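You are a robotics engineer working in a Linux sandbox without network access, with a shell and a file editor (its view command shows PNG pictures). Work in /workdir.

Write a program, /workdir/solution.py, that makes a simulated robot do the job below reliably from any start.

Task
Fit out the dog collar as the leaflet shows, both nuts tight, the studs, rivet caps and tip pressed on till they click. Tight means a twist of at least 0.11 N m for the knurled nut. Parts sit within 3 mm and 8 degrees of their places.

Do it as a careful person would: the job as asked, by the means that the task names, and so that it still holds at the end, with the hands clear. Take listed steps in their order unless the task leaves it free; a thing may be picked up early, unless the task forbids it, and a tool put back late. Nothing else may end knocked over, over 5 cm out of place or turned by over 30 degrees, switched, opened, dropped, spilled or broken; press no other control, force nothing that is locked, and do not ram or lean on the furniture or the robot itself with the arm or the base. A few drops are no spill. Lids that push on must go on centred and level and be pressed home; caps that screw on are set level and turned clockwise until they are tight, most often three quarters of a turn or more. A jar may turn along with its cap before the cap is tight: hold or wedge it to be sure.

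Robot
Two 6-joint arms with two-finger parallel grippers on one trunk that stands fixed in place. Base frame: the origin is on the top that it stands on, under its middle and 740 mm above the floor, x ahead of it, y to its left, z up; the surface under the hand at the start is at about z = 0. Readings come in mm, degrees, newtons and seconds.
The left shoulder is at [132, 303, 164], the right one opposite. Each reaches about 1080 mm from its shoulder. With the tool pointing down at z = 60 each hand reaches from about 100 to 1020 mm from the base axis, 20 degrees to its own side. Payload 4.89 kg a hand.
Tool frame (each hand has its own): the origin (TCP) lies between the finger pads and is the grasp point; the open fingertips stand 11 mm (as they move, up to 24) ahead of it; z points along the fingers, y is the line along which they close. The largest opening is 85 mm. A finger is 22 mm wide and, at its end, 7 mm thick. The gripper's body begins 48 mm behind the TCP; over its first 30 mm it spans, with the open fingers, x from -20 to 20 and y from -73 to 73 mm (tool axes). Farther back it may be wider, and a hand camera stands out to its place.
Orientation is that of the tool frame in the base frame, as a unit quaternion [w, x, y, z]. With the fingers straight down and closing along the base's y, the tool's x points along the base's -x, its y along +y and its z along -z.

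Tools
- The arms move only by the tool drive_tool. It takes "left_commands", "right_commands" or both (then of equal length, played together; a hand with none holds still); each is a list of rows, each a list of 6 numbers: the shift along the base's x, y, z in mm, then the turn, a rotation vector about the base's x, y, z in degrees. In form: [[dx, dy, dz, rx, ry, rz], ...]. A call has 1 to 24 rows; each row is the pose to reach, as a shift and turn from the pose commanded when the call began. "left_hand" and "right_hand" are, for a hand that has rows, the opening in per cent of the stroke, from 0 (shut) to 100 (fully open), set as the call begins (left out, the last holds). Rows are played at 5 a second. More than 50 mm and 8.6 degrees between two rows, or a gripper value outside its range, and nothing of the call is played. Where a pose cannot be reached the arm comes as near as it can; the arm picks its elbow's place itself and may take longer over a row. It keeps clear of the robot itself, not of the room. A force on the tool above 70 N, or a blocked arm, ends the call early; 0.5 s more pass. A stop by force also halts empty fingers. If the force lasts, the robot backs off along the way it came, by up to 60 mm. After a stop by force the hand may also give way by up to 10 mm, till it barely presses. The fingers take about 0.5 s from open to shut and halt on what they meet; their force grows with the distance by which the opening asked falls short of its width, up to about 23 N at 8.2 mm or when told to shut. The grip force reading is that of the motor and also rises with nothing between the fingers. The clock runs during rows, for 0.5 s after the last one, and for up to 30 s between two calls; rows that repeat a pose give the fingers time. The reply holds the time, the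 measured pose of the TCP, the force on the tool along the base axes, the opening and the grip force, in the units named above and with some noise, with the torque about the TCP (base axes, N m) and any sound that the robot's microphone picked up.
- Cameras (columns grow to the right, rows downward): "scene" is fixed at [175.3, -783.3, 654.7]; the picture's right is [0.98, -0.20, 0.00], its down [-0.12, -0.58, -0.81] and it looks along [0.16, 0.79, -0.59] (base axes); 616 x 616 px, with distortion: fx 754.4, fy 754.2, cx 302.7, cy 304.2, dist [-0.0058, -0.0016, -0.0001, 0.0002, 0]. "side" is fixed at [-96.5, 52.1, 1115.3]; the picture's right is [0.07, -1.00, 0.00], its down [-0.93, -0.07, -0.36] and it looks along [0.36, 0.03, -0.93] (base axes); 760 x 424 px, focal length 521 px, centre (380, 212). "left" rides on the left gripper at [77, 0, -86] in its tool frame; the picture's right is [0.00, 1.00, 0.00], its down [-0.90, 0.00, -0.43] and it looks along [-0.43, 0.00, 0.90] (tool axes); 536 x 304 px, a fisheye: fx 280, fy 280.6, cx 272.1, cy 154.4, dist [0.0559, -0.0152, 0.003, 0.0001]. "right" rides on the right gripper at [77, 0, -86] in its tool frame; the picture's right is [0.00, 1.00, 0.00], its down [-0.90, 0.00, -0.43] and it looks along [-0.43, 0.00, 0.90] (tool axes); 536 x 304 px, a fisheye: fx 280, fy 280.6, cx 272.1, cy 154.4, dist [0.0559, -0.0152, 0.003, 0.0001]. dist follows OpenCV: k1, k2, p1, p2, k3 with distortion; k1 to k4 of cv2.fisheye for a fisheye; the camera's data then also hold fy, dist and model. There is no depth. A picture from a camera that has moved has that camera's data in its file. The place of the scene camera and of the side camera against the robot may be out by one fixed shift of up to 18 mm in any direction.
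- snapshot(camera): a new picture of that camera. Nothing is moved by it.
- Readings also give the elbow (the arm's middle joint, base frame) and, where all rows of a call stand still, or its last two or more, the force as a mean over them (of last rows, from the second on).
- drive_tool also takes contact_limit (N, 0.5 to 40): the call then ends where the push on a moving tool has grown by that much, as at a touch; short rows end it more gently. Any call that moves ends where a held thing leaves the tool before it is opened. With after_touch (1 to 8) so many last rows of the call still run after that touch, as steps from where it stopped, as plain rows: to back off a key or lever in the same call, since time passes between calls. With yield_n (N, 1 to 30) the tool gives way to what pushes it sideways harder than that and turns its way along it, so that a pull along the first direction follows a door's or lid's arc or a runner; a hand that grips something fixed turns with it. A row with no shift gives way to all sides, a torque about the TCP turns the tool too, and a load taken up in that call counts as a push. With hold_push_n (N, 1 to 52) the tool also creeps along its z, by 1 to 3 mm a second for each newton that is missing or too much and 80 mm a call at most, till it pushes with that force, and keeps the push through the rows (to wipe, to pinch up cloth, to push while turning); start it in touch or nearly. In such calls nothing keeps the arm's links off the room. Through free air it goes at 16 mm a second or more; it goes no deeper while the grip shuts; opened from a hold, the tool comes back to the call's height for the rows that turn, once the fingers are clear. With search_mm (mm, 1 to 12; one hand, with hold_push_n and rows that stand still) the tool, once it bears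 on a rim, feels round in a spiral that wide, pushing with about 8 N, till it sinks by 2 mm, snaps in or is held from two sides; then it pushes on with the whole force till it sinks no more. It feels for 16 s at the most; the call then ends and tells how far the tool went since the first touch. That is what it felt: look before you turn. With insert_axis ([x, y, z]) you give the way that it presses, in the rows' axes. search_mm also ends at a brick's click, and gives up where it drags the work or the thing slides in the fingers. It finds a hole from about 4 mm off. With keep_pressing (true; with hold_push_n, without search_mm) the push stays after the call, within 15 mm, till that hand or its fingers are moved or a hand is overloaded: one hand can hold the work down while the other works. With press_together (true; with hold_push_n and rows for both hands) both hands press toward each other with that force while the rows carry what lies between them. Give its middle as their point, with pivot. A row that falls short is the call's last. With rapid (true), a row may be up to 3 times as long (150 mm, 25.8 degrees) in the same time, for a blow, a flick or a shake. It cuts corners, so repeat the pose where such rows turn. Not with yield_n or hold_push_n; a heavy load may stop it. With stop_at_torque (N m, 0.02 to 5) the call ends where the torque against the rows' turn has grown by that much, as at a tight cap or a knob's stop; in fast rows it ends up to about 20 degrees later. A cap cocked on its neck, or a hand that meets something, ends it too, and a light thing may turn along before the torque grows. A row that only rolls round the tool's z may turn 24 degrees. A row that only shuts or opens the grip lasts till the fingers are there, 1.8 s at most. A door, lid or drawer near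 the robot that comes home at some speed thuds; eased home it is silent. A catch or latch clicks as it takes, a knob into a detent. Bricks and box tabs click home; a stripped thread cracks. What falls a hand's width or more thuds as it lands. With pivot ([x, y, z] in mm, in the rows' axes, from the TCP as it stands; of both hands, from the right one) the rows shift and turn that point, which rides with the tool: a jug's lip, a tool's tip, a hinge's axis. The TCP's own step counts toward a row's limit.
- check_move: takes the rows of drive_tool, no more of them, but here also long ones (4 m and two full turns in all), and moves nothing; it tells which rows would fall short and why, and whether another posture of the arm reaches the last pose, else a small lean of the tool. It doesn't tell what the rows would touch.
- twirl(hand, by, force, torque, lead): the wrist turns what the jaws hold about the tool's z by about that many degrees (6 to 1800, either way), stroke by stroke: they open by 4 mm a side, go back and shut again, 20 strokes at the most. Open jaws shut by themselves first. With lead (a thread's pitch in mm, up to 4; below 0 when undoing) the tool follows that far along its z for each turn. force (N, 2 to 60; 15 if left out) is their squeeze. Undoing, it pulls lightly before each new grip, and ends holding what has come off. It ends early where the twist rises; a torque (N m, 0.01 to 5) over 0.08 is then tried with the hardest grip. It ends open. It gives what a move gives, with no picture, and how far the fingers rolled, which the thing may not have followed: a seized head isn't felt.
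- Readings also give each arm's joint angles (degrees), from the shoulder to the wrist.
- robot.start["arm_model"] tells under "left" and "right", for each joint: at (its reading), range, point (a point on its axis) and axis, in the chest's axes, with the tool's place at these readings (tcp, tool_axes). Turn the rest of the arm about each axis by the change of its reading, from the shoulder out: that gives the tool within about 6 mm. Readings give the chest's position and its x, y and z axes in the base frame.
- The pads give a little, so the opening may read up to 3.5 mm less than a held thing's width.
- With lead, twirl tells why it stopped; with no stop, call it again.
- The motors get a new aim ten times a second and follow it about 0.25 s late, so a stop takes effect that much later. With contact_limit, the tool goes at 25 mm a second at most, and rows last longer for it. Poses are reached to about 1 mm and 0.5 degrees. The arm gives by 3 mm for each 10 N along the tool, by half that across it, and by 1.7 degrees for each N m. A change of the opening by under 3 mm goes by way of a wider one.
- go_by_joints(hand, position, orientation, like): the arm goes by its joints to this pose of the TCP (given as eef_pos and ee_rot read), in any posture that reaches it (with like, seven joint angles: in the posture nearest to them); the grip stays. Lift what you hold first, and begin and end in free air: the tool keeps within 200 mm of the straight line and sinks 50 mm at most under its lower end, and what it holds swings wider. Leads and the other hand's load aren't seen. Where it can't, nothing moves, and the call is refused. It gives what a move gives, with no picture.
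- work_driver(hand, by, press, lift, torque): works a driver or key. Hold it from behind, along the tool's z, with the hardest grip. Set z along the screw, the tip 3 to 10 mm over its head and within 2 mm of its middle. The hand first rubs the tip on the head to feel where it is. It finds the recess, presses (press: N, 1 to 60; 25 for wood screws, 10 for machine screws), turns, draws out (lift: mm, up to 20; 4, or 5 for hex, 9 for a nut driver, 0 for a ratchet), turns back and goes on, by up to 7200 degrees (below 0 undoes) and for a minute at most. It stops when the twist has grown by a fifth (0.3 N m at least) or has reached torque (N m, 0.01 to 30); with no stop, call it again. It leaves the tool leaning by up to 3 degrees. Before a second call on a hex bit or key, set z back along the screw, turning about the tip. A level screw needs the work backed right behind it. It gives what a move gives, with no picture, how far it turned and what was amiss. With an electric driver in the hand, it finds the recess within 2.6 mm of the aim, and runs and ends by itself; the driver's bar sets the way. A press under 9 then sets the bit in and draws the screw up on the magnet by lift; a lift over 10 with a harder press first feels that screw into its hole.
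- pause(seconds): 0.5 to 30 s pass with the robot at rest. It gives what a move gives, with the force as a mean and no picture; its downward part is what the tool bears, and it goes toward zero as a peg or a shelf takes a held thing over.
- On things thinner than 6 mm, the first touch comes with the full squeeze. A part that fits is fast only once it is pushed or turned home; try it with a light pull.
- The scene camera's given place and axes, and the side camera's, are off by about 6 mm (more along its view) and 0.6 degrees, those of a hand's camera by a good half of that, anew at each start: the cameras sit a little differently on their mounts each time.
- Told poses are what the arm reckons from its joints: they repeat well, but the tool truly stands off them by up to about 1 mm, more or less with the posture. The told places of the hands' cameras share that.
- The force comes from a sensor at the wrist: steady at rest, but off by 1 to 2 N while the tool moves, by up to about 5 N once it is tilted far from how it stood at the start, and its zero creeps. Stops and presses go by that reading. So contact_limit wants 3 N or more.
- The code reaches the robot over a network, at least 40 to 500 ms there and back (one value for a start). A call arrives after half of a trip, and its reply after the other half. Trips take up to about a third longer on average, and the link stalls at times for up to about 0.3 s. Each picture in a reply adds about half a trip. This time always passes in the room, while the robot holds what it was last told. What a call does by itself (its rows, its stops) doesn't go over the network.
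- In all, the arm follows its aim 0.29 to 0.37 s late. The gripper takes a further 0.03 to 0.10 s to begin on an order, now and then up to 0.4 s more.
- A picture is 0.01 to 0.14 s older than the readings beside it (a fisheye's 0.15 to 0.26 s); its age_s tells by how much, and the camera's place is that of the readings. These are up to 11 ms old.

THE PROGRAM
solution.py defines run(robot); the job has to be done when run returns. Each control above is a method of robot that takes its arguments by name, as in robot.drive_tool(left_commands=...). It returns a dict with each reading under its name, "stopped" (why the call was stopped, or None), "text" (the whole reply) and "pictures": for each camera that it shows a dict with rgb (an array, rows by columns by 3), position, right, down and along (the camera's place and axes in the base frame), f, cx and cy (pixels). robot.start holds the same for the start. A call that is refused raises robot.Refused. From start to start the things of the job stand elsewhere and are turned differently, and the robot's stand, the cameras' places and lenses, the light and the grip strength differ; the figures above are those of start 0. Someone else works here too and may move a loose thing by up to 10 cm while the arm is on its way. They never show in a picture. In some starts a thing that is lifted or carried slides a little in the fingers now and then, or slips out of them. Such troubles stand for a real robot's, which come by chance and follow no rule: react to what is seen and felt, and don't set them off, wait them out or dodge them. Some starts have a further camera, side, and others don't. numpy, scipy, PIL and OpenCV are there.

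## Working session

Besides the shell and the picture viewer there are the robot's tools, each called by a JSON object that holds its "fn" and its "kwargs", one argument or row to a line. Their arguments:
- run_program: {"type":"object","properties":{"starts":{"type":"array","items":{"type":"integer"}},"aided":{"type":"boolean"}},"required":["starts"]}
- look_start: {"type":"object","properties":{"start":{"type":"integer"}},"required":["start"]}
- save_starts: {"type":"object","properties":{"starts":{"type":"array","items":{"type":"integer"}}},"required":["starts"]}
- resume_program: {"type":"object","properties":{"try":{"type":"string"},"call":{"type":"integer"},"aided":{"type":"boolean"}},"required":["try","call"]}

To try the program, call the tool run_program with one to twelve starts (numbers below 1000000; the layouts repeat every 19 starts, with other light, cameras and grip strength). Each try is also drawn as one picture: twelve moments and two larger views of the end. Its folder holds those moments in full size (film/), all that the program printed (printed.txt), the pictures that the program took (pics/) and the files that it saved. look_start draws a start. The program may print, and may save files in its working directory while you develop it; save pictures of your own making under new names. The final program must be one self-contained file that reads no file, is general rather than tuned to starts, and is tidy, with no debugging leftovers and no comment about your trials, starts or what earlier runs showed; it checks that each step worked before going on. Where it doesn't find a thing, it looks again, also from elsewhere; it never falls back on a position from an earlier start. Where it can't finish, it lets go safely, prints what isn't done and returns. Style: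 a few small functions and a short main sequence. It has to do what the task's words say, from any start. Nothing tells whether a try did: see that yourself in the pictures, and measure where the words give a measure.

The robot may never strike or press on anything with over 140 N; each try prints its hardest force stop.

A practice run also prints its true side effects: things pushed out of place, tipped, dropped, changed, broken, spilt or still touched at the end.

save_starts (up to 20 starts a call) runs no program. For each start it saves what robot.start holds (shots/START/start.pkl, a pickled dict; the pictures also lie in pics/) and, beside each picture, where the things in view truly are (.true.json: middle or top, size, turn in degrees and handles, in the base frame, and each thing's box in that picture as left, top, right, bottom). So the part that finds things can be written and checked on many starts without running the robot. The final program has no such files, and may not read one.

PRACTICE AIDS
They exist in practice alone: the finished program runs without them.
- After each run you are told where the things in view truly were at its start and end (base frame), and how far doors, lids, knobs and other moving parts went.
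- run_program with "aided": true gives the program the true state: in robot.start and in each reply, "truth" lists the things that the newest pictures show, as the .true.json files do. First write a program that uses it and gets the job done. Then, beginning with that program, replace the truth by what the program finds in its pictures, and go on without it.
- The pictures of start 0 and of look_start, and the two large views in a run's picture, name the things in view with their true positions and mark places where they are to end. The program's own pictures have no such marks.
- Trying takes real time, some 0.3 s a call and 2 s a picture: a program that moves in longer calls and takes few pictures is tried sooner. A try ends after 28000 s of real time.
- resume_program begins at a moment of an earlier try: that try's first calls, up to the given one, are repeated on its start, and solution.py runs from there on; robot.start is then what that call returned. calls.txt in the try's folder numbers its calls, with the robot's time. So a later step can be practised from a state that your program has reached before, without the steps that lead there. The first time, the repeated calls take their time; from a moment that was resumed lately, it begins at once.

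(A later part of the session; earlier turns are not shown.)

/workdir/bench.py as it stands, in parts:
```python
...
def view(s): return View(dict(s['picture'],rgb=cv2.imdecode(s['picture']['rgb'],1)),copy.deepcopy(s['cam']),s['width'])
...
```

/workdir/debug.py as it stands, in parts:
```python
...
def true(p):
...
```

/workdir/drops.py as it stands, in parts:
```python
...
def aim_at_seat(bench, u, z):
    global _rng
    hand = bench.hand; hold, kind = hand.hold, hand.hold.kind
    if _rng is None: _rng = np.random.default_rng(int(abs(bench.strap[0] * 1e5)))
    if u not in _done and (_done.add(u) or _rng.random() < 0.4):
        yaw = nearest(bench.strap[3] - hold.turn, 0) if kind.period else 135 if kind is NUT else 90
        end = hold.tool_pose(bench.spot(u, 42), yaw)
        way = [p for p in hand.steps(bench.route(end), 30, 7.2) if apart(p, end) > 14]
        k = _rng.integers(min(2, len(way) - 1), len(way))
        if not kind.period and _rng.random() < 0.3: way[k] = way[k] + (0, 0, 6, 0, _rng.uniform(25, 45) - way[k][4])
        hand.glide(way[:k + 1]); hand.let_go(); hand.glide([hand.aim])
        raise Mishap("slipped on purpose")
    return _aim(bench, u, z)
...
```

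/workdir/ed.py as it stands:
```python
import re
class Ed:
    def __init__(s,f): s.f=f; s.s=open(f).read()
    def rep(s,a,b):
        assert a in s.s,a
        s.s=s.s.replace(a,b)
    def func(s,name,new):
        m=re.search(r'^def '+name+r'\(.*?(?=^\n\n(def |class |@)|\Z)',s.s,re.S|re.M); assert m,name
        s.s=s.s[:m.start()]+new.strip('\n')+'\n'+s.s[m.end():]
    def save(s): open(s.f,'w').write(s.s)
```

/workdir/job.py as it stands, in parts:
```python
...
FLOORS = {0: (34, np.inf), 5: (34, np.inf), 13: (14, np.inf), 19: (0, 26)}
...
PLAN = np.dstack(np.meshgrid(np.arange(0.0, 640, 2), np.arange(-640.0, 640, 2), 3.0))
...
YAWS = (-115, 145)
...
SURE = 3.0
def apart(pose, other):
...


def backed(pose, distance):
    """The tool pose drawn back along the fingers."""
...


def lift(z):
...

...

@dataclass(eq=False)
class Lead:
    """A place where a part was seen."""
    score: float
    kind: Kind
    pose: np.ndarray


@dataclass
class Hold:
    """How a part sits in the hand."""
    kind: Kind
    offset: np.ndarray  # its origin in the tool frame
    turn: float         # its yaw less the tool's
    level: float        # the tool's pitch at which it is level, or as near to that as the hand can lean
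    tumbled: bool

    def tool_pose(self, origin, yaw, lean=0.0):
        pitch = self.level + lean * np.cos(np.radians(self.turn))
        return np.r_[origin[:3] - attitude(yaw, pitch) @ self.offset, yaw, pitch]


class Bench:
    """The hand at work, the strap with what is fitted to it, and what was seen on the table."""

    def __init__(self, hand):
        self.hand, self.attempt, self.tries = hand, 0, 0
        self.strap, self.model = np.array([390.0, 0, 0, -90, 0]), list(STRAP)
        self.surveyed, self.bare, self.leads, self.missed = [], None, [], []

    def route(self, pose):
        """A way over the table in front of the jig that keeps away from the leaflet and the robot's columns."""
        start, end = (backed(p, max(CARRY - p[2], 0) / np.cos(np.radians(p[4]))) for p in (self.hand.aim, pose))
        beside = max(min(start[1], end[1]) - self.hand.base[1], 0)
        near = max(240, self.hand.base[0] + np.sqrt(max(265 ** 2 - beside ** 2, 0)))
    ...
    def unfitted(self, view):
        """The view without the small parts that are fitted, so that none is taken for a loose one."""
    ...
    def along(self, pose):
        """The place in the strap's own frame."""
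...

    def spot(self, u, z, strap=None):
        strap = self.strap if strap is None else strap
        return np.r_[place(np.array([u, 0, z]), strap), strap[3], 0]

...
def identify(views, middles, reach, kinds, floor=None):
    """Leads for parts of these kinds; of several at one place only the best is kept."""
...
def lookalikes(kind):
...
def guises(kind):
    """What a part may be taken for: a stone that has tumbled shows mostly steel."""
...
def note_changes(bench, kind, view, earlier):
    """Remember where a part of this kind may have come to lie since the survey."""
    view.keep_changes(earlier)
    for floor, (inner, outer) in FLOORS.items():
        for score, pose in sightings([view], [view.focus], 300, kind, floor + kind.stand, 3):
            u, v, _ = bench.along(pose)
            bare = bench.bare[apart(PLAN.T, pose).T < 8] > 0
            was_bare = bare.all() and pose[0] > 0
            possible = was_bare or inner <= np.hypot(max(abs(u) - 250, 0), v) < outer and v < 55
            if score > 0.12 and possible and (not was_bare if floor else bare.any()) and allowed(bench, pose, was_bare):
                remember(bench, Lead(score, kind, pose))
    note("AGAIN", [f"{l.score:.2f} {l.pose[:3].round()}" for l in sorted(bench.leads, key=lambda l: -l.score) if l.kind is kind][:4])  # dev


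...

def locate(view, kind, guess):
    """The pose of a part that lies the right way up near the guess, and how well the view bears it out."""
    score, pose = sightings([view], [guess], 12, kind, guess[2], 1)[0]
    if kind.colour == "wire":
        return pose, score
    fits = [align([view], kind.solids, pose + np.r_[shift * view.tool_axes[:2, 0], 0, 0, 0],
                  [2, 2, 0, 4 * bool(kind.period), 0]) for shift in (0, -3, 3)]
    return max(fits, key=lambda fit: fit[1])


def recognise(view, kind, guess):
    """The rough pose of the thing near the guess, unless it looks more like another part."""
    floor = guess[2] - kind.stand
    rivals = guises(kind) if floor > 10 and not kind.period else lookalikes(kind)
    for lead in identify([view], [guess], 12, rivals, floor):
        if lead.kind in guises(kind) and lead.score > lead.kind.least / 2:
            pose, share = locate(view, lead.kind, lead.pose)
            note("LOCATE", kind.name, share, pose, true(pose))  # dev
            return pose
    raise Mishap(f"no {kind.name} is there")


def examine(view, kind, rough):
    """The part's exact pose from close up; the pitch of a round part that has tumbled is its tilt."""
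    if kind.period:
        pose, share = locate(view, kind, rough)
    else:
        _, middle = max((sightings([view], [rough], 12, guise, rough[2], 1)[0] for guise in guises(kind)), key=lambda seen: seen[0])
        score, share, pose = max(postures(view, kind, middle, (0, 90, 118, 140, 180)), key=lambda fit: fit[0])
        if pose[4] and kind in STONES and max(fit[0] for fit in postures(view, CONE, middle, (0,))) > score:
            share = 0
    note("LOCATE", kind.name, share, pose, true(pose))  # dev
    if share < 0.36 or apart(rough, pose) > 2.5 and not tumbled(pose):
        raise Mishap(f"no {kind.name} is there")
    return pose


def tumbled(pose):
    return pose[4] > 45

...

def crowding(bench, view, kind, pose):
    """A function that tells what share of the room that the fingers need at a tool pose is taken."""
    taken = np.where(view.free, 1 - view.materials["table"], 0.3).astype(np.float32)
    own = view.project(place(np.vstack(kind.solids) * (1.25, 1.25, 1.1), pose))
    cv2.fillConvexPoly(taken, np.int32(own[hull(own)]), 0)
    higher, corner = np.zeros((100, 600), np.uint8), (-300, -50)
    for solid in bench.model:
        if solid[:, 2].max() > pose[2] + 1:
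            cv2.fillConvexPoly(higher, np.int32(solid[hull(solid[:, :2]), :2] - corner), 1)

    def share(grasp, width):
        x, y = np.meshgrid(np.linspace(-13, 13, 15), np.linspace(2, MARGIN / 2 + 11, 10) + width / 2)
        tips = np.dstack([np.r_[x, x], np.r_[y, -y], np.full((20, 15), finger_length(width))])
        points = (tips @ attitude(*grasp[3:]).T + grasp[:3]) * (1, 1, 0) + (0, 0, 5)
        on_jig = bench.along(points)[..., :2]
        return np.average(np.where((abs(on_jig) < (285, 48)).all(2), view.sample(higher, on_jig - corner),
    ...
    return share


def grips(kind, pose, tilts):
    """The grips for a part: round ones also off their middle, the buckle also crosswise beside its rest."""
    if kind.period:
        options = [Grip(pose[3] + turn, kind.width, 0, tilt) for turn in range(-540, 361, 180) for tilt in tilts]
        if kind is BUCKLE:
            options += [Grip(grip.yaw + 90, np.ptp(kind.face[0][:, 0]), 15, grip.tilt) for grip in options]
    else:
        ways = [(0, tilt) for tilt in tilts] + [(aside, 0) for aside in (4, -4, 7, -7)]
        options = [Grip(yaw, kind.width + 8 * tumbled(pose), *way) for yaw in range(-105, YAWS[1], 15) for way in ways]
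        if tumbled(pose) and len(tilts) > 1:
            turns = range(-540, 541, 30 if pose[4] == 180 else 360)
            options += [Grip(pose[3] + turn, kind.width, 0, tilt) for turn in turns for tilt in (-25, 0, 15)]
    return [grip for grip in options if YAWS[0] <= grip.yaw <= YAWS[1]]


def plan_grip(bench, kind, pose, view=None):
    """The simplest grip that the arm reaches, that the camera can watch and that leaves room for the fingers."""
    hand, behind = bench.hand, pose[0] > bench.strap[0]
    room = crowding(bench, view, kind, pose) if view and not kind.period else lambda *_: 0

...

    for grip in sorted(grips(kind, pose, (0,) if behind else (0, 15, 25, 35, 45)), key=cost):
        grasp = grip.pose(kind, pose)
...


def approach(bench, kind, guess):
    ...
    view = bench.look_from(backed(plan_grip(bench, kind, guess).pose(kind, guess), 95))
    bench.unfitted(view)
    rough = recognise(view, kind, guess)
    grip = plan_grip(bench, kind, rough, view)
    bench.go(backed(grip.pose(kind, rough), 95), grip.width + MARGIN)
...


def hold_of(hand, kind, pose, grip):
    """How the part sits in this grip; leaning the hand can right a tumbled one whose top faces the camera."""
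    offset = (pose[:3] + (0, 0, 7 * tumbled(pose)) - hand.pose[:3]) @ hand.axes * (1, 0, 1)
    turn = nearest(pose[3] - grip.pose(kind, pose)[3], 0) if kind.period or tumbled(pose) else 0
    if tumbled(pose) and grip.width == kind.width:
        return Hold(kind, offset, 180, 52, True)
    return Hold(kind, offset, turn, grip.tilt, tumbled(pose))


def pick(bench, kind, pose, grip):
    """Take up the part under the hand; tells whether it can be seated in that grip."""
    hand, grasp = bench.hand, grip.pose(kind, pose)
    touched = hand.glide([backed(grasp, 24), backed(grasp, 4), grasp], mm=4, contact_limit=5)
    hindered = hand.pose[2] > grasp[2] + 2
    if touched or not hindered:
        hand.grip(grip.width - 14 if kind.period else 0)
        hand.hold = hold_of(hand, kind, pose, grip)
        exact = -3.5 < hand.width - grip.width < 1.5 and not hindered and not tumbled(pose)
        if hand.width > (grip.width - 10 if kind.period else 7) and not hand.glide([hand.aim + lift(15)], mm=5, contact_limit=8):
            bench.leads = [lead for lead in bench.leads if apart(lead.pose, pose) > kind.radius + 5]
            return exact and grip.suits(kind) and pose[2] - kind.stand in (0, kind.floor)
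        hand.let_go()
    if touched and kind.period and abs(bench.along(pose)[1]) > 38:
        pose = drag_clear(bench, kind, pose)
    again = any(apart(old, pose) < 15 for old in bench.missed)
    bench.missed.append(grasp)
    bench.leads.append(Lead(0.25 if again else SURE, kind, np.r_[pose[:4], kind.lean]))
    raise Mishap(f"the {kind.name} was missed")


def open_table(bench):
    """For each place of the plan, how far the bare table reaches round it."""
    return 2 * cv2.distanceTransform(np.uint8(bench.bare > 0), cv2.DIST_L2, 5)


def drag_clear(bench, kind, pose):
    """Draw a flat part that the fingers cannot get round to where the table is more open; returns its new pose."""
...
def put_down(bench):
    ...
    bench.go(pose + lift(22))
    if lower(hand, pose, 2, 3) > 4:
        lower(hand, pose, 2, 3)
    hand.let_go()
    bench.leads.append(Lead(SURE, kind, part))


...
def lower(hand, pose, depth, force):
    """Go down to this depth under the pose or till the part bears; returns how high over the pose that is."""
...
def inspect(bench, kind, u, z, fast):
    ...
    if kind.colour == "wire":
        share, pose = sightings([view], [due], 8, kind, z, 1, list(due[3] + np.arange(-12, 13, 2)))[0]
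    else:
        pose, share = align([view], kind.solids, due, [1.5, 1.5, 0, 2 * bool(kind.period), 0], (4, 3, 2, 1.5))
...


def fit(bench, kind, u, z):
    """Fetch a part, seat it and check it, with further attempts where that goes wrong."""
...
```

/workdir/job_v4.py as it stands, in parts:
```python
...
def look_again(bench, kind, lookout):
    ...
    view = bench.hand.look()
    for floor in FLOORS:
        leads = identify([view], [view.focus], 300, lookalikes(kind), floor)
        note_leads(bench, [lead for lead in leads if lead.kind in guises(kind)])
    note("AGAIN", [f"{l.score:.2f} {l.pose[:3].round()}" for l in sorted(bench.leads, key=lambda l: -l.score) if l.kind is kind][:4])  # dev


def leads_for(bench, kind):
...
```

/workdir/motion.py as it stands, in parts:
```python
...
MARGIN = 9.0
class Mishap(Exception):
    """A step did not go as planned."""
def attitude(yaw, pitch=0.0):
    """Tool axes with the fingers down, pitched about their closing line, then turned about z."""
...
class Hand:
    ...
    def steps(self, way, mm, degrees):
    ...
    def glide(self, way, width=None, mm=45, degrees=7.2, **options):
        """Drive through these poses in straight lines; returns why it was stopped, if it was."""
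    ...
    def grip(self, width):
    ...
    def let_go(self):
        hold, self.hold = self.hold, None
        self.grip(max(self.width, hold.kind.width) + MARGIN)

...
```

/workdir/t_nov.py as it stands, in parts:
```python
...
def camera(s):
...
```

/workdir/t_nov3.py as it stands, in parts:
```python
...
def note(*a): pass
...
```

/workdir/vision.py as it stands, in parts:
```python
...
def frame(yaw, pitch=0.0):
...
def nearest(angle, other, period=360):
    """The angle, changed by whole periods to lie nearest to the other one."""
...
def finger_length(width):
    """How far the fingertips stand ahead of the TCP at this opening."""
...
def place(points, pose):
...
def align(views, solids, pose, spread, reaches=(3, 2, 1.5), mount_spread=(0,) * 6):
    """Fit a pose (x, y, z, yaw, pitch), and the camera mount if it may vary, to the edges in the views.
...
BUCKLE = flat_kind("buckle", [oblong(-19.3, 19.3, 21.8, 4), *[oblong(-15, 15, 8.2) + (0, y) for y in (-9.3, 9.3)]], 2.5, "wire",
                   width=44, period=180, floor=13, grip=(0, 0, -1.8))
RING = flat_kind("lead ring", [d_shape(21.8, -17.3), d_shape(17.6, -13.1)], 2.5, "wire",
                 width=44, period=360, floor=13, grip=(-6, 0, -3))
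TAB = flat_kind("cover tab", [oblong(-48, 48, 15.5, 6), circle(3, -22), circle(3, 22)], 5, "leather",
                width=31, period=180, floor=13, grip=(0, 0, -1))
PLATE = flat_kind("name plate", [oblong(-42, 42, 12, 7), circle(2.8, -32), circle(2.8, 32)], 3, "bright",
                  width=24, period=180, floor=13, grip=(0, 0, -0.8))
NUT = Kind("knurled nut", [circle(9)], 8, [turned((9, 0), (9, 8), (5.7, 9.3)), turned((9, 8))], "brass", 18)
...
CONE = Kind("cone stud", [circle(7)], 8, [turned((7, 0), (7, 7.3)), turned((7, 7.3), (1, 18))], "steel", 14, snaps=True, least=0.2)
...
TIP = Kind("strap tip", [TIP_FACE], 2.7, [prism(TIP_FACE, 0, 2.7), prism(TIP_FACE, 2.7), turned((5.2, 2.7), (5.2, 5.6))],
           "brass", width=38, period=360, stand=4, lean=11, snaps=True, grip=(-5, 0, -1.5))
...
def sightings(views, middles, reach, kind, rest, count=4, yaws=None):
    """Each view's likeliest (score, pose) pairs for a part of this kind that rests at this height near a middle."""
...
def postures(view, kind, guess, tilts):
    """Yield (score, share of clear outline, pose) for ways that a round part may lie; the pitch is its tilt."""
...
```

```bash
cd /workdir && cat > e1.py <<'E'
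from ed import Ed
e=Ed('job.py')
e.rep('''    def spot(self, u, z, strap=None):''','''    def floors(self, pose):
        """The heights that a part may lie at in this place."""
        u, v, _ = self.along(pose)
        return [z for z, (inner, outer) in FLOORS.items() if inner <= np.hypot(max(abs(u) - 250, 0), v) < outer]

    def misses(self, pose):
        """The tool poses at which the fingers have failed to get the part at this place."""
        return [grasp for part, grasp in self.missed if apart(part, pose) < 20]

    def settled(self, kind, pose):
        """Whether the part seems to lie level, on the table or on its rest."""
        floor = pose[2] - kind.stand
        return not self.misses(pose) and (floor == 0 or floor == kind.floor and self.along(pose)[1] < -65)

    def spot(self, u, z, strap=None):''')
e.rep('''    for floor, (inner, outer) in FLOORS.items():
        for score, pose in sightings([view], [view.focus], 300, kind, floor + kind.stand, 3):
            u, v, _ = bench.along(pose)
            bare = bench.bare[apart(PLAN.T, pose).T < 8] > 0
            was_bare = bare.all() and pose[0] > 0
            possible = was_bare or inner <= np.hypot(max(abs(u) - 250, 0), v) < outer and v < 55
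''','''    for floor in FLOORS:
        for score, pose in sightings([view], [view.focus], 300, kind, floor + kind.stand, 3):
            bare = bench.bare[apart(PLAN.T, pose).T < 8] > 0
            was_bare = bare.all() and pose[0] > 0
            possible = was_bare or floor in bench.floors(pose) and bench.along(pose)[1] < 55
''')
e.func('locate','''
def locate(view, kind, guess):
    """The pose of a part that lies the right way up much as guessed, and how well the view bears it out."""
    yaws = list(guess[3] + np.arange(-12, 13, 2)) if kind.period else None
    score, pose = sightings([view], [guess], 12, kind, guess[2], 1, yaws)[0]
    if kind.colour == "wire":
        return pose, score
    fits = [align([view], kind.solids, pose + np.r_[shift * view.tool_axes[:2, 0], 0, 0, 0],
                  [2, 2, 0, 4 * bool(kind.period), 0]) for shift in (0, -3, 3)]
    return max(fits, key=lambda fit: fit[1])
''')
e.func('recognise','''
def recognise(bench, view, kind, guess):
    """The rough pose of the thing near the guess, unless it looks more like another part."""
    floor, reach = guess[2] - kind.stand, 20 if kind.period else 12
    if kind.period:
        scores = {z: sightings([view], [guess], reach, kind, z + kind.stand, 1)[0][0] for z in bench.floors(guess)}
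        note("FLOORS", floor, {z: round(float(s), 2) for z, s in scores.items()})  # dev
        floor = max(scores, key=lambda z: scores[z] * (1.25 if z == floor else 1))
    rivals = guises(kind) if floor > 10 and not kind.period else lookalikes(kind)
    for lead in identify([view], [guess], reach, rivals, floor):
        if lead.kind in guises(kind) and lead.score > lead.kind.least / 2:
            pose, share = locate(view, lead.kind, lead.pose)
            note("LOCATE", kind.name, share, pose, true(pose))  # dev
            return pose
    raise Mishap(f"no {kind.name} is there")
''')
e.func('examine','''
def examine(view, kind, rough):
    """The part's exact pose from close up; the pitch of a round part that has tumbled is its tilt."""
    if kind.period:
        pose, share = locate(view, kind, rough)
        found = share > (0.28 if kind.colour == "wire" else 0.36) and apart(rough, pose) < 6
    else:
        _, middle = max((sightings([view], [rough], 12, guise, rough[2], 1)[0] for guise in guises(kind)), key=lambda seen: seen[0])
        score, share, pose = max(postures(view, kind, middle, (0, 90, 118, 140, 180)), key=lambda fit: fit[0])
        least, off = (0.44, 6) if tumbled(pose) else (0.36, 2.5)
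        is_cone = tumbled(pose) and kind in STONES and max(fit[0] for fit in postures(view, CONE, middle, (0,))) > score
        found = share > least and apart(rough, pose) < off and not is_cone
    note("LOCATE", kind.name, share, pose, true(pose))  # dev
    if not found:
        raise Mishap(f"no {kind.name} is there")
    return pose
''')
a=e.s.index('@dataclass\nclass Grip:'); b=e.s.index('def crowding(')
e.s=e.s[:a]+'''@dataclass
class Grip:
    """A way to take a part."""
    yaw: float                # for a flat part, counted from its own
    width: float
    aside: float = 0.0        # how far the fingers stand off their spot, along the tool's x
    tilt: float = 0.0
    shift: tuple = (0, 0, 0)  # of that spot from the usual one

    def pose(self, kind, part):
        """The tool pose for it; tilted fingers take the part near their lower corner."""
        part = part if kind.period else np.r_[part[:3], 0, 0]
        yaw, pitch = part[3] + self.yaw, self.tilt + part[4] * np.cos(np.radians(self.yaw))
        axes = attitude(yaw, pitch)
        corner = np.sign(self.tilt) * max(0, 10 - 1.3 / np.tan(np.radians(abs(self.tilt) + 1e-3)))
        tips = place(np.add(kind.grip, self.shift), part) + corner * axes[:, 0] + frame(yaw) @ (self.aside, 0, 0)
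        floor = 0 if kind.period else part[2]
        tips[2] = max(tips[2], floor + (0.9 if self.tilt else 0.3) + 11 * abs(axes[2, 0]))
        return np.r_[tips - finger_length(self.width) * axes[:, 2], yaw, pitch]

    def suits(self, kind):
        """Whether the part can be seated as it is held."""
        return kind.snaps and not kind.period or not (self.tilt or self.aside or self.width != kind.width)


# For flat parts that do not lie free: by one bar of the wire, near one end, or from any side.
SPARE_GRIPS = {BUCKLE: [Grip(90, 38.6, 15), *(Grip(0, 4.3, shift=(0, y, 0)) for y in (19.7, -19.7))],
               RING: [Grip(90, 4.3, shift=(-9.2, 0, 0)), Grip(90, 8.1, shift=(19.2, 0, 0))],
               TAB: [Grip(0, TAB.width, aside) for aside in (30, -30)],
               PLATE: [Grip(0, PLATE.width, aside) for aside in (26, -26)],
               TIP: [Grip(yaw, 42, aside, shift=(4, 0, 0)) for yaw in range(0, 180, 30) for aside in (0, 9, -9)]}


'''+e.s[b:]
e.func('grips','''
def grips(kind, pose, tilts):
    """The grips for a part within the wrist's range; round ones may also be taken off their middle."""
    if kind.period:
        return [replace(grip, yaw=grip.yaw + turn, tilt=tilt) for grip in [Grip(0, kind.width), *SPARE_GRIPS[kind]]
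                for turn in range(-720, 361, 180) if YAWS[0] <= pose[3] + grip.yaw + turn <= YAWS[1] for tilt in tilts]
    ways = [(0, tilt) for tilt in tilts] + [(aside, 0) for aside in (4, -4, 7, -7)]
    options = [Grip(yaw, kind.width + 8 * tumbled(pose), *way) for yaw in range(-105, YAWS[1], 15) for way in ways]
    if tumbled(pose) and len(tilts) > 1:
        turns = range(-540, 541, 30 if pose[4] == 180 else 360)
        options += [Grip(pose[3] + turn, kind.width, 0, tilt) for turn in turns for tilt in (-25, 0, 15)]
    return [grip for grip in options if YAWS[0] <= grip.yaw <= YAWS[1]]
''')
a=e.s.index('    hand, behind = bench.hand, pose[0] > bench.strap[0]'); b=e.s.index('    for grip in sorted(grips(')
e.s=e.s[:a]+'''    hand, behind, settled = bench.hand, pose[0] > bench.strap[0], bench.settled(kind, pose)
    room = crowding(bench, view, kind, pose) if view and not (settled and pose[2] > kind.stand) else lambda *_: 0

    def cost(grip):
        upright = replace(grip, tilt=0).pose(kind, pose)
        askew = 0.1 * abs(upright[3] - 30 * bench.variation) if behind else 0.02 * abs(upright[3] - 75 * bench.variation)
        failed = sum(apart(old, upright) < 6 and abs(nearest(old[3] - upright[3], 0, 180)) < 10 for old in bench.misses(pose))
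        unusual = grip.width if kind.colour == "wire" and not settled else 40 * (grip.width != kind.width)
        return 300 * room(upright, grip.width) + 50 * failed + askew + grip.tilt + abs(grip.aside) + unusual

'''+e.s[b:]
e.rep('''    bench.unfitted(view)
    rough = recognise(view, kind, guess)
''','''    rough = recognise(bench, bench.unfitted(view), kind, guess)
''')
e.func('hold_of','''
def hold_of(hand, kind, pose, grip):
    """How the part sits in this grip; leaning the hand can right a tumbled one whose top faces the camera."""
    grasp = grip.pose(kind, pose)
    offset = (pose[:3] + (0, 0, 7 * tumbled(pose)) - hand.pose[:3]) @ hand.axes
    offset[1] = (pose - grasp)[:3] @ hand.axes[:, 1]
    turn = nearest(pose[3] - grasp[3], 0) if kind.period or tumbled(pose) else 0
    if tumbled(pose) and grip.width == kind.width:
        return Hold(kind, offset, 180, 52, True)
    return Hold(kind, offset, turn, grip.tilt, tumbled(pose))
''')
e.func('pick','''
def pick(bench, kind, pose, grip):
    """Take up the part under the hand; tells whether it can be seated in that grip."""
    hand, grasp, settled = bench.hand, grip.pose(kind, pose), bench.settled(kind, pose)
    way = [backed(grasp, 24), backed(grasp, 4), grasp]
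    if kind.period and not settled:
        astride_strap = grip.width > 10 and min(bench.floors(pose)) > 15
        way[-1] = np.r_[grasp[:2], finger_length(grip.width) + 17.5 * astride_strap, grasp[3:]]
    touched = hand.glide(way, mm=4, contact_limit=5)
    hindered = hand.pose[2] > way[-1][2] + 2
    if touched or not hindered:
        hand.grip(max(grip.width - 14, 0) if kind.period else 0)
        hand.hold = hold_of(hand, kind, pose, grip)
        exact = -3.5 < hand.width - grip.width < 1.5 and not hindered and not tumbled(pose)
        held = max(grip.width - 10, 0.4) < hand.width < grip.width + 8 if kind.period else hand.width > 7
        if held and not hand.glide([hand.aim + lift(15)], mm=5, contact_limit=8):
            bench.leads, bench.missed = [lead for lead in bench.leads if apart(lead.pose, pose) > kind.radius + 5], []
            return exact and settled and grip.suits(kind)
        hand.let_go(grip.width)
    if touched and kind in (TAB, PLATE) and pose[2] == 0:
        pose = drag_clear(bench, kind, pose)
    worth_another_try = len(bench.misses(pose)) < (4 if kind.period else bool(touched))
    bench.missed.append((pose, grasp))
    bench.leads.append(Lead(SURE if worth_another_try else 0.25, kind, np.r_[pose[:4], kind.lean]))
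    raise Mishap(f"the {kind.name} was missed")
''')
e.rep('hand.let_go(grip.width)','hand.let_go()')
e.rep('''    if lower(hand, pose, 2, 3) > 4:
        lower(hand, pose, 2, 3)
''','''    if lower(hand, pose, 8, 3) > 4:
        lower(hand, pose, 8, 3)
''')
e.rep('''        share, pose = sightings([view], [due], 8, kind, z, 1, list(due[3] + np.arange(-12, 13, 2)))[0]
''','''        pose, share = locate(view, kind, due)
''')
e.save()
E
python3 e1.py && grep -n "let_go" job.py motion.py drops.py
```

```text
job.py:452:        hand.let_go()
job.py:509:    hand.let_go()
job.py:621:    hand.let_go()
motion.py:81:    def let_go(self):
drops.py:14:        hand.glide(way[:k + 1]); hand.let_go(); hand.glide([hand.aim])
```

```bash
cd /workdir && cat > e2.py <<'E'
from ed import Ed
e=Ed('job.py')
e.rep('''    kind: Kind
    offset: np.ndarray  # its origin''','''    kind: Kind
    width: float
    offset: np.ndarray  # its origin''')
e.rep("offset[1] = (pose - grasp)[:3] @ hand.axes[:, 1]","offset[1] = (pose - grasp)[:3] @ attitude(*grasp[3:])[:, 1]")
e.rep("Hold(kind, offset, 180, 52, True)","Hold(kind, grip.width, offset, 180, 52, True)")
e.rep("Hold(kind, offset, turn, grip.tilt, tumbled(pose))","Hold(kind, grip.width, offset, turn, grip.tilt, tumbled(pose))")
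e.rep('''    if lower(hand, pose, 8, 3) > 4:
        lower(hand, pose, 8, 3)
''','''    depth = 2 if hold.tumbled else 12
    if lower(hand, pose, depth, 3) > 4:
        lower(hand, pose, depth, 3)
''')
e.save()
m=Ed('motion.py'); m.rep("hold.kind.width) + MARGIN","hold.width) + MARGIN"); m.save()
E
cp motion.py motion_v6.py; python3 e2.py && ./build.sh vision.py motion.py job.py drops.py debug.py; grep -n "DROPPED\|MISHAP\|=====" runs/027_start196/log.txt | cut -c1-150 | head -20; for s in 192 194 195 196; do echo $s; grep -n -B1 -A3 "slipped on purpose" runs/027_start$s/log.txt | grep -B3 -A1 DROPPED | tail -5 | cut -c1-170; done
```

```text
1230 /workdir/solution.py
50:===== buckle -239
69:MISHAP the buckle has slid in the fingers
70:===== buckle -239
91:MISHAP the part slipped out of the fingers
93:DROPPED buckle [372.8, 33.2, 72.2] [366.0, 43.0, 10.0] tilt 24 uv [-293.0, -29.0]
94:===== buckle -239
126:MISHAP the part slipped out of the fingers
128:DROPPED buckle [334.8, 69.0, 72.0] [334.0, 73.0, 3.0] tilt 0 uv [-323.0, -61.0]
129:===== buckle -239
147:MISHAP the part slipped out of the fingers
149:DROPPED buckle [394.5, -10.9, 64.7] [391.0, 2.0, 21.0] tilt 9 uv [-252.0, -4.0]
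150:===== buckle -239
167:MISHAP the buckle was missed
168:===== buckle -239
184:MISHAP the buckle was missed
185:===== buckle -239
226:MISHAP the buckle was missed
227:===== buckle -239
301:MISHAP the buckle was missed
192
871-  #822 1185.1 1 r [355.1, -295.0, 72.0] 90 F [-0.1, -0.6, 0.2] Mz 0.0 w 47.7 0.0 
872:MISHAP slipped on purpose
873-  #823 picture 134
874-DROPPED strap tip [355.1, -295.0, 72.0] [355.0, -306.0, 14.0] tilt 23 uv [256.0, -40.0]
875-===== strap tip 250
194
332-  #239 475.3 1 r [298.9, 24.7, 71.5] 54 F [-0.5, 0.6, 0.0] Mz 0.0 w 53.3 0.0 
333:MISHAP slipped on purpose
334-  #240 picture 58
335-DROPPED lead ring [298.9, 24.7, 71.5] [295.0, 20.0, 14.0] tilt 5 uv [-170.0, -100.0]
336-===== lead ring -129
195
219-  #155 312.3 1 r [257.9, 215.9, 72.1] 90 F [-0.9, 0.0, -0.1] Mz -0.01 w 53.8 0.0 
220:MISHAP slipped on purpose
221-  #156 picture 41
222-DROPPED lead ring [257.9, 215.9, 72.1] [248.0, 216.0, 13.0] tilt 13 uv [-166.0, -46.0]
223-===== lead ring -129
196
```

```bash
cd /workdir && cat > drops2.py <<'E'
_aim = aim_at_seat
_rng = None
_done = {}
STEPS = [s for s in STEPS if s[0].period]
def aim_at_seat(bench, u, z):
    global _rng
    hand = bench.hand; hold, kind = hand.hold, hand.hold.kind
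    if _rng is None: _rng = np.random.default_rng(int(abs(bench.strap[0] * 1e5)))
    _done[u] = _done.get(u, 0) + 1
    if _done[u] <= 2 and _rng.random() < 0.75:
        yaw = nearest(bench.strap[3] - hold.turn, 0) if kind.period else 135 if kind is NUT else 90
        end = hold.tool_pose(bench.spot(u, 42), yaw)
        way = [p for p in hand.steps(bench.route(end), 15, 7.2) if apart(p, end) > 8]
        k = _rng.integers(min(2, len(way) - 1), len(way))
        hand.glide(way[:k + 1]); hand.let_go(); hand.glide([hand.aim])
        raise Mishap("slipped on purpose")
    return _aim(bench, u, z)
ATTEMPTS = 8
_fit = fit
def fit(bench, kind, u, z):
    try: _fit(bench, kind, u, z)
    except Mishap as m:
        note("GAVE UP", kind.name, m); print("GAVE UP", kind.name, m)
E
./build.sh vision.py motion.py job.py drops2.py debug.py; cat summ.py fail.py
```

```text
1234 /workdir/solution.py
import sys,glob,re
for d in sorted(glob.glob(f'runs/{sys.argv[1]}_*')):
    L=open(d+'/log.txt').read().split('\n'); step=''; o=[]
    for l in L:
        if l.startswith('====='): step=l[6:]
        if l.startswith(('MISHAP','PICK FAILED','Traceback')): o.append(f'{step}: {l[:70]}')
        if 'out of reach, appr' in l or 'above 70' in l or 'blocked' in l: o.append(f'{step}: {l[:50]}..{l[80:200]}')
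    print(d[5:],'snaps',sum('heard: snap' in l for l in L),'wring',sum(l.startswith('WRING True') for l in L),sum(l.startswith('WRING False') for l in L),'search',sum(l.startswith('SEARCHED') for l in L),'top',sum(l.startswith('LOWERED 22') for l in L),'again',sum(l.startswith('AGAIN') for l in L),'down',sum(l.startswith('ROOM') for l in L))
    for x in o[:int(sys.argv[2]) if len(sys.argv)>2 else 4]: print('    ',x)
import sys,re
from rec import *
d=sys.argv[1]; n=int(sys.argv[2]) if len(sys.argv)>2 else 1
T=open(d+'/log.txt').read().split('DROPPED'); L='DROPPED'.join(['']+T[-n:]).split('\n')
ks=[];last=None;out=[]
for l in L:
    m=re.search(r'picture (\d+)',l)
    if m: last=int(m.group(1))
    if l.startswith(('MISHAP','PICK FAILED','ROOM','DROPPED','DRAGGED')) or (l.startswith('LOCATE') and 'none' not in l):
        out.append(f'{last} '+re.sub(r'\.0\b','',l)[:140])
    if l.startswith(('MISHAP','ROOM')): ks.append(last)
print('\n'.join(out[:int(sys.argv[3]) if len(sys.argv)>3 else 40]))
P=pics(d); ks=[int(a) for a in sys.argv[4:]] or ks[:9]; sheet([P[i]['rgb'] for i in ks],cols=3,scale=1,labels=ks)
```

{"fn": "run_program", "kwargs": {
  "starts": [198,199,200,201,202,203,204,208],
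  "aided": true
}}

```text
start 198: the program ran to its end; ended at 753 s after 391 calls; force stops 0; side effects: none; picture: runs/028_start198/film.png
truly, at the start (base frame, mm): buckle middle [183.0, 302.0, 16.0], turned -90.0 degrees; lead ring middle [183.0, 238.0, 16.0], turned -90.0 degrees; cover tab middle [210.0, 160.0, 16.0], turned -90.0 degrees; name plate middle [154.0, 161.0, 15.0], turned -90.0 degrees; knurled nut middle [221.0, 367.0, 5.0], turned -38.0 degrees; rivet cap middle [365.0, 103.0, 5.0], turned 110.0 degrees; knurled nut middle [393.0, 292.0, 5.0], turned -156.0 degrees; rivet cap middle [49.0, 220.0, 5.0], turned -55.0 degrees; stone stud middle [397.0, -10.0, 7.0], turned 165.0 degrees; cone stud middle [405.0, 181.0, 9.0], turned -179.0 degrees; stone stud middle [124.0, 61.0, 7.0], turned 85.0 degrees; stone stud middle [80.0, 104.0, 7.0], turned 78.0 degrees; cone stud middle [116.0, -90.0, 9.0], turned 59.0 degrees; stone stud middle [172.0, -159.0, 7.0], turned -164.0 degrees; strap tip middle [416.0, 11.0, 5.0], turned 36.0 degrees; pattern card middle [494.0, 620.0, 76.0], turned -90.0 degrees
truly, at the end (base frame, mm): buckle middle [295.0, 289.0, 20.0], turned 90.0 degrees; lead ring middle [295.0, 178.0, 20.0], turned -90.0 degrees; cover tab middle [228.0, 235.0, 12.0], turned 98.0 degrees; name plate middle [195.0, 168.0, 7.0], turned -87.0 degrees; knurled nut middle [221.0, 367.0, 5.0], turned -38.0 degrees; rivet cap middle [365.0, 103.0, 5.0], turned 110.0 degrees; knurled nut middle [393.0, 292.0, 5.0], turned -156.0 degrees; rivet cap middle [49.0, 220.0, 5.0], turned -55.0 degrees; stone stud middle [397.0, -10.0, 7.0], turned 165.0 degrees; cone stud middle [405.0, 181.0, 9.0], turned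 -179.0 degrees; stone stud middle [124.0, 61.0, 7.0], turned 85.0 degrees; stone stud middle [80.0, 104.0, 7.0], turned 78.0 degrees; cone stud middle [116.0, -90.0, 9.0], turned 59.0 degrees; stone stud middle [172.0, -159.0, 7.0], turned -164.0 degrees; strap tip middle [296.0, -205.0, 18.0], turned -90.0 degrees; collar strap middle [295.0, 47.0, 22.0], turned -90.0 degrees
GAVE UP cover tab the cover tab was missed
GAVE UP name plate the name plate was missed
real 749 from 04:57:24

start 199: the program ran to its end; ended at 1956 s after 1042 calls; force stops 0; side effects: none; picture: runs/028_start199/film.png
truly, at the start (base frame, mm): buckle middle [270.0, 286.0, 16.0], turned -89.0 degrees; lead ring middle [271.0, 222.0, 16.0], turned -89.0 degrees; cover tab middle [299.0, 145.0, 16.0], turned -89.0 degrees; name plate middle [243.0, 144.0, 15.0], turned -89.0 degrees; knurled nut middle [155.0, 218.0, 5.0], turned 90.0 degrees; rivet cap middle [343.0, 45.0, 5.0], turned 30.0 degrees; knurled nut middle [473.0, 276.0, 5.0], turned 19.0 degrees; rivet cap middle [349.0, 186.0, 5.0], turned 154.0 degrees; stone stud middle [228.0, 2.0, 7.0], turned -122.0 degrees; cone stud middle [414.0, -324.0, 9.0], turned 119.0 degrees; stone stud middle [197.0, -273.0, 7.0], turned 15.0 degrees; stone stud middle [523.0, 132.0, 7.0], turned -69.0 degrees; cone stud middle [174.0, -70.0, 9.0], turned -113.0 degrees; stone stud middle [527.0, 45.0, 7.0], turned 26.0 degrees; strap tip middle [144.0, -226.0, 5.0], turned 162.0 degrees; pattern card middle [594.0, 620.0, 76.0], turned -90.0 degrees
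truly, at the end (base frame, mm): buckle middle [394.0, 289.0, 20.0], turned -90.0 degrees; lead ring middle [347.0, 177.0, 11.0], turned -95.0 degrees; cover tab middle [395.0, 234.0, 25.0], turned 90.0 degrees; name plate middle [395.0, 20.0, 19.0], turned -90.0 degrees; knurled nut middle [155.0, 218.0, 5.0], turned 90.0 degrees; rivet cap middle [343.0, 45.0, 5.0], turned 30.0 degrees; knurled nut middle [473.0, 276.0, 5.0], turned 19.0 degrees; rivet cap middle [349.0, 186.0, 5.0], turned 154.0 degrees; stone stud middle [228.0, 2.0, 7.0], turned -122.0 degrees; cone stud middle [414.0, -324.0, 9.0], turned 119.0 degrees; stone stud middle [197.0, -273.0, 7.0], turned 15.0 degrees; stone stud middle [523.0, 132.0, 7.0], turned -69.0 degrees; cone stud middle [174.0, -70.0, 9.0], turned -113.0 degrees; stone stud middle [527.0, 45.0, 7.0], turned 26.0 degrees; strap tip middle [395.0, -203.0, 19.0], turned -91.0 degrees; collar strap middle [395.0, 48.0, 22.0], turned -90.0 degrees
GAVE UP lead ring no lead ring could be taken up
real 1969 from 04:57:24

start 200: the program ran to its end; ended at 2465 s after 1371 calls; force stops 0; side effects: none; picture: runs/028_start200/film.png
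truly, at the start (base frame, mm): buckle middle [244.0, 197.0, 16.0], turned -77.0 degrees; lead ring middle [258.0, 135.0, 16.0], turned -77.0 degrees; cover tab middle [303.0, 65.0, 16.0], turned -77.0 degrees; name plate middle [248.0, 53.0, 15.0], turned -77.0 degrees; knurled nut middle [446.0, 282.0, 5.0], turned -27.0 degrees; rivet cap middle [509.0, -55.0, 5.0], turned 30.0 degrees; knurled nut middle [471.0, -62.0, 5.0], turned 64.0 degrees; rivet cap middle [301.0, -197.0, 5.0], turned -62.0 degrees; stone stud middle [333.0, -93.0, 7.0], turned -73.0 degrees; cone stud middle [302.0, -151.0, 9.0], turned -6.0 degrees; stone stud middle [126.0, -162.0, 7.0], turned -140.0 degrees; stone stud middle [142.0, 97.0, 7.0], turned -41.0 degrees; cone stud middle [257.0, -254.0, 9.0], turned 59.0 degrees; stone stud middle [161.0, -96.0, 7.0], turned 159.0 degrees; strap tip middle [274.0, -51.0, 5.0], turned 138.0 degrees; leaflet middle [602.0, -353.0, 133.0], turned -95.0 degrees
truly, at the end (base frame, mm): buckle middle [386.0, 206.0, 19.0], turned -86.0 degrees; lead ring middle [368.0, 78.0, 19.0], turned -90.0 degrees; cover tab middle [394.0, 134.0, 28.0], turned 89.0 degrees; name plate middle [395.0, -80.0, 19.0], turned 90.0 degrees; knurled nut middle [446.0, 282.0, 5.0], turned -27.0 degrees; rivet cap middle [509.0, -55.0, 5.0], turned 30.0 degrees; knurled nut middle [471.0, -62.0, 5.0], turned 64.0 degrees; rivet cap middle [301.0, -197.0, 5.0], turned -62.0 degrees; stone stud middle [334.0, -93.0, 7.0], turned -74.0 degrees; cone stud middle [302.0, -154.0, 9.0], turned -6.0 degrees; stone stud middle [126.0, -162.0, 7.0], turned -140.0 degrees; stone stud middle [142.0, 97.0, 7.0], turned -41.0 degrees; cone stud middle [257.0, -254.0,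 9.0], turned 59.0 degrees; stone stud middle [161.0, -96.0, 7.0], turned 159.0 degrees; strap tip middle [395.0, -303.0, 18.0], turned -91.0 degrees; collar strap middle [395.0, -52.0, 22.0], turned -90.0 degrees
GAVE UP buckle slipped on purpose
GAVE UP lead ring slipped on purpose
real 2405 from 04:57:24

start 201: the program ran to its end; ended at 2146 s after 1102 calls; force stops 0; side effects: none; picture: runs/028_start201/film.png
truly, at the start (base frame, mm): buckle middle [244.0, 258.0, 16.0], turned -87.0 degrees; lead ring middle [247.0, 194.0, 16.0], turned -87.0 degrees; cover tab middle [279.0, 118.0, 16.0], turned -87.0 degrees; name plate middle [223.0, 115.0, 15.0], turned -87.0 degrees; knurled nut middle [501.0, 173.0, 5.0], turned -89.0 degrees; rivet cap middle [467.0, -131.0, 5.0], turned -153.0 degrees; knurled nut middle [336.0, 77.0, 5.0], turned -116.0 degrees; rivet cap middle [297.0, -23.0, 5.0], turned -107.0 degrees; stone stud middle [242.0, -83.0, 7.0], turned 30.0 degrees; cone stud middle [276.0, -151.0, 9.0], turned -103.0 degrees; stone stud middle [100.0, -167.0, 7.0], turned -11.0 degrees; stone stud middle [207.0, -233.0, 7.0], turned -143.0 degrees; cone stud middle [278.0, -89.0, 9.0], turned -140.0 degrees; stone stud middle [190.0, -336.0, 7.0], turned -62.0 degrees; strap tip middle [256.0, -197.0, 5.0], turned 87.0 degrees; leaflet middle [602.0, -307.0, 133.0], turned -91.0 degrees
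truly, at the end (base frame, mm): buckle middle [333.0, 384.0, 3.0], turned 89.0 degrees; lead ring middle [395.0, 128.0, 20.0], turned -90.0 degrees; cover tab middle [330.0, 282.0, 3.0], turned -125.0 degrees; name plate middle [255.0, -22.0, 6.0], turned 179.0 degrees; knurled nut middle [501.0, 173.0, 5.0], turned -89.0 degrees; rivet cap middle [467.0, -131.0, 5.0], turned -153.0 degrees; knurled nut middle [338.0, 56.0, 5.0], turned -107.0 degrees; rivet cap middle [292.0, -40.0, 5.0], turned -103.0 degrees; stone stud middle [242.0, -83.0, 7.0], turned 30.0 degrees; cone stud middle [276.0, -151.0, 9.0], turned -103.0 degrees; stone stud middle [100.0, -167.0, 7.0], turned -11.0 degrees; stone stud middle [207.0, -233.0, 7.0], turned -143.0 degrees; cone stud middle [278.0, -89.0, 9.0], turned -140.0 degrees; stone stud middle [190.0, -336.0, 7.0], turned -62.0 degrees; strap tip middle [394.0, -255.0, 19.0], turned -90.0 degrees; collar strap middle [395.0, -3.0, 22.0], turned -90.0 degrees
GAVE UP buckle no buckle could be taken up
GAVE UP cover tab slipped on purpose
GAVE UP name plate the name plate was missed
real 1910 from 04:56:50

start 202: the program ran to its end; ended at 1805 s after 973 calls; force stops 0; side effects: none; picture: runs/028_start202/film.png
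truly, at the start (base frame, mm): buckle middle [171.0, 179.0, 16.0], turned -67.0 degrees; lead ring middle [196.0, 120.0, 16.0], turned -67.0 degrees; cover tab middle [252.0, 60.0, 16.0], turned -67.0 degrees; name plate middle [200.0, 38.0, 15.0], turned -67.0 degrees; knurled nut middle [251.0, 296.0, 5.0], turned 92.0 degrees; rivet cap middle [478.0, -44.0, 5.0], turned 105.0 degrees; knurled nut middle [492.0, 181.0, 5.0], turned 79.0 degrees; rivet cap middle [286.0, -74.0, 5.0], turned -39.0 degrees; stone stud middle [324.0, 2.0, 7.0], turned 169.0 degrees; cone stud middle [162.0, -198.0, 9.0], turned 8.0 degrees; stone stud middle [271.0, -116.0, 7.0], turned -154.0 degrees; stone stud middle [467.0, -264.0, 7.0], turned 131.0 degrees; cone stud middle [363.0, -323.0, 9.0], turned 176.0 degrees; stone stud middle [478.0, 16.0, 7.0], turned -6.0 degrees; strap tip middle [174.0, -74.0, 5.0], turned -175.0 degrees; leaflet middle [618.0, -333.0, 133.0], turned -87.0 degrees
truly, at the end (base frame, mm): buckle middle [396.0, 239.0, 20.0], turned -90.0 degrees; lead ring middle [212.0, 119.0, 13.0], turned -64.0 degrees; cover tab middle [395.0, 183.0, 25.0], turned -90.0 degrees; name plate middle [396.0, -30.0, 19.0], turned 90.0 degrees; knurled nut middle [251.0, 296.0, 5.0], turned 92.0 degrees; rivet cap middle [478.0, -44.0, 5.0], turned 105.0 degrees; knurled nut middle [492.0, 181.0, 5.0], turned 79.0 degrees; rivet cap middle [286.0, -74.0, 5.0], turned -39.0 degrees; stone stud middle [324.0, 2.0, 7.0], turned 169.0 degrees; cone stud middle [162.0, -198.0, 9.0], turned 8.0 degrees; stone stud middle [271.0, -116.0, 7.0], turned -154.0 degrees; stone stud middle [467.0, -264.0, 7.0], turned 131.0 degrees; cone stud middle [363.0, -323.0, 9.0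], turned 176.0 degrees; stone stud middle [478.0, 16.0, 7.0], turned -6.0 degrees; strap tip middle [395.0, -255.0, 19.0], turned -90.0 degrees; collar strap middle [395.0, -3.0, 22.0], turned -90.0 degrees
GAVE UP lead ring no lead ring could be taken up
real 1849 from 04:56:49

start 203: the program ran to its end; ended at 1694 s after 880 calls; force stops 0; side effects: none; picture: runs/028_start203/film.png
truly, at the start (base frame, mm): buckle middle [161.0, 285.0, 16.0], turned -95.0 degrees; lead ring middle [155.0, 221.0, 16.0], turned -95.0 degrees; cover tab middle [176.0, 141.0, 16.0], turned -95.0 degrees; name plate middle [120.0, 147.0, 15.0], turned -95.0 degrees; knurled nut middle [353.0, 84.0, 5.0], turned 143.0 degrees; rivet cap middle [392.0, 293.0, 5.0], turned -87.0 degrees; knurled nut middle [382.0, 202.0, 5.0], turned -7.0 degrees; rivet cap middle [227.0, 408.0, 5.0], turned -75.0 degrees; stone stud middle [83.0, -19.0, 7.0], turned 144.0 degrees; cone stud middle [403.0, 36.0, 9.0], turned 9.0 degrees; stone stud middle [183.0, -84.0, 7.0], turned -31.0 degrees; stone stud middle [403.0, 112.0, 7.0], turned -126.0 degrees; cone stud middle [59.0, 147.0, 9.0], turned -114.0 degrees; stone stud middle [166.0, 29.0, 7.0], turned 41.0 degrees; strap tip middle [190.0, -24.0, 5.0], turned -20.0 degrees; letter n type middle [340.0, 510.0, 13.0], turned -94.0 degrees
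truly, at the end (base frame, mm): buckle middle [295.0, 288.0, 20.0], turned 90.0 degrees; lead ring middle [296.0, 178.0, 20.0], turned -89.0 degrees; cover tab middle [296.0, 233.0, 25.0], turned -90.0 degrees; name plate middle [295.0, 19.0, 19.0], turned 90.0 degrees; knurled nut middle [353.0, 84.0, 5.0], turned 143.0 degrees; rivet cap middle [392.0, 293.0, 5.0], turned -87.0 degrees; knurled nut middle [382.0, 202.0, 5.0], turned -7.0 degrees; rivet cap middle [227.0, 408.0, 5.0], turned -75.0 degrees; stone stud middle [83.0, -19.0, 7.0], turned 144.0 degrees; cone stud middle [403.0, 36.0, 9.0], turned 9.0 degrees; stone stud middle [183.0, -84.0, 7.0], turned -31.0 degrees; stone stud middle [403.0, 112.0, 7.0], turned -126.0 degrees; cone stud middle [59.0, 147.0, 9.0], turned -114.0 degrees; stone stud middle [166.0, 29.0, 7.0], turned 41.0 degrees; strap tip middle [288.0, -214.0, 23.0], turned -91.0 degrees; collar strap middle [295.0, 47.0, 22.0], turned -90.0 degrees
GAVE UP strap tip no strap tip could be taken up
real 1706 from 04:56:51

start 204: the simulator could not run this start; take another

start 208: the program ran to its end; ended at 2975 s after 1332 calls; force stops 0; side effects: none; picture: runs/028_start208/film.png
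truly, at the start (base frame, mm): buckle middle [185.0, 363.0, 16.0], turned -97.0 degrees; lead ring middle [178.0, 299.0, 16.0], turned -97.0 degrees; cover tab middle [197.0, 219.0, 16.0], turned -97.0 degrees; name plate middle [141.0, 225.0, 15.0], turned -97.0 degrees; knurled nut middle [80.0, 234.0, 5.0], turned 26.0 degrees; rivet cap middle [191.0, 58.0, 5.0], turned -169.0 degrees; knurled nut middle [147.0, 132.0, 5.0], turned 22.0 degrees; rivet cap middle [73.0, 135.0, 5.0], turned 49.0 degrees; stone stud middle [414.0, 118.0, 7.0], turned -10.0 degrees; cone stud middle [223.0, -327.0, 9.0], turned -80.0 degrees; stone stud middle [219.0, 10.0, 7.0], turned 155.0 degrees; stone stud middle [257.0, -283.0, 7.0], turned -56.0 degrees; cone stud middle [198.0, -100.0, 9.0], turned 54.0 degrees; stone stud middle [112.0, -183.0, 7.0], turned 101.0 degrees; strap tip middle [164.0, 16.0, 5.0], turned 93.0 degrees; leaflet middle [518.0, -184.0, 133.0], turned -90.0 degrees
truly, at the end (base frame, mm): buckle middle [257.0, 249.0, 15.0], turned -179.0 degrees; lead ring middle [298.0, 228.0, 20.0], turned -91.0 degrees; cover tab middle [221.0, 237.0, 5.0], turned 88.0 degrees; name plate middle [208.0, 149.0, 4.0], turned -73.0 degrees; knurled nut middle [80.0, 234.0, 5.0], turned 26.0 degrees; rivet cap middle [191.0, 58.0, 5.0], turned -169.0 degrees; knurled nut middle [147.0, 132.0, 5.0], turned 22.0 degrees; rivet cap middle [73.0, 135.0, 5.0], turned 49.0 degrees; stone stud middle [414.0, 118.0, 7.0], turned -10.0 degrees; cone stud middle [223.0, -327.0, 9.0], turned -80.0 degrees; stone stud middle [219.0, 10.0, 7.0], turned 155.0 degrees; stone stud middle [257.0, -283.0, 7.0], turned -56.0 degrees; cone stud middle [197.0, -99.0, 9.0], turned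 52.0 degrees; stone stud middle [112.0, -183.0, 7.0], turned 101.0 degrees; strap tip middle [295.0, -154.0, 18.0], turned -90.0 degrees; collar strap middle [295.0, 98.0, 22.0], turned -90.0 degrees
GAVE UP buckle no buckle could be taken up
GAVE UP cover tab the cover tab was missed
GAVE UP name plate the name plate was missed
real 2437 from 04:56:51
```

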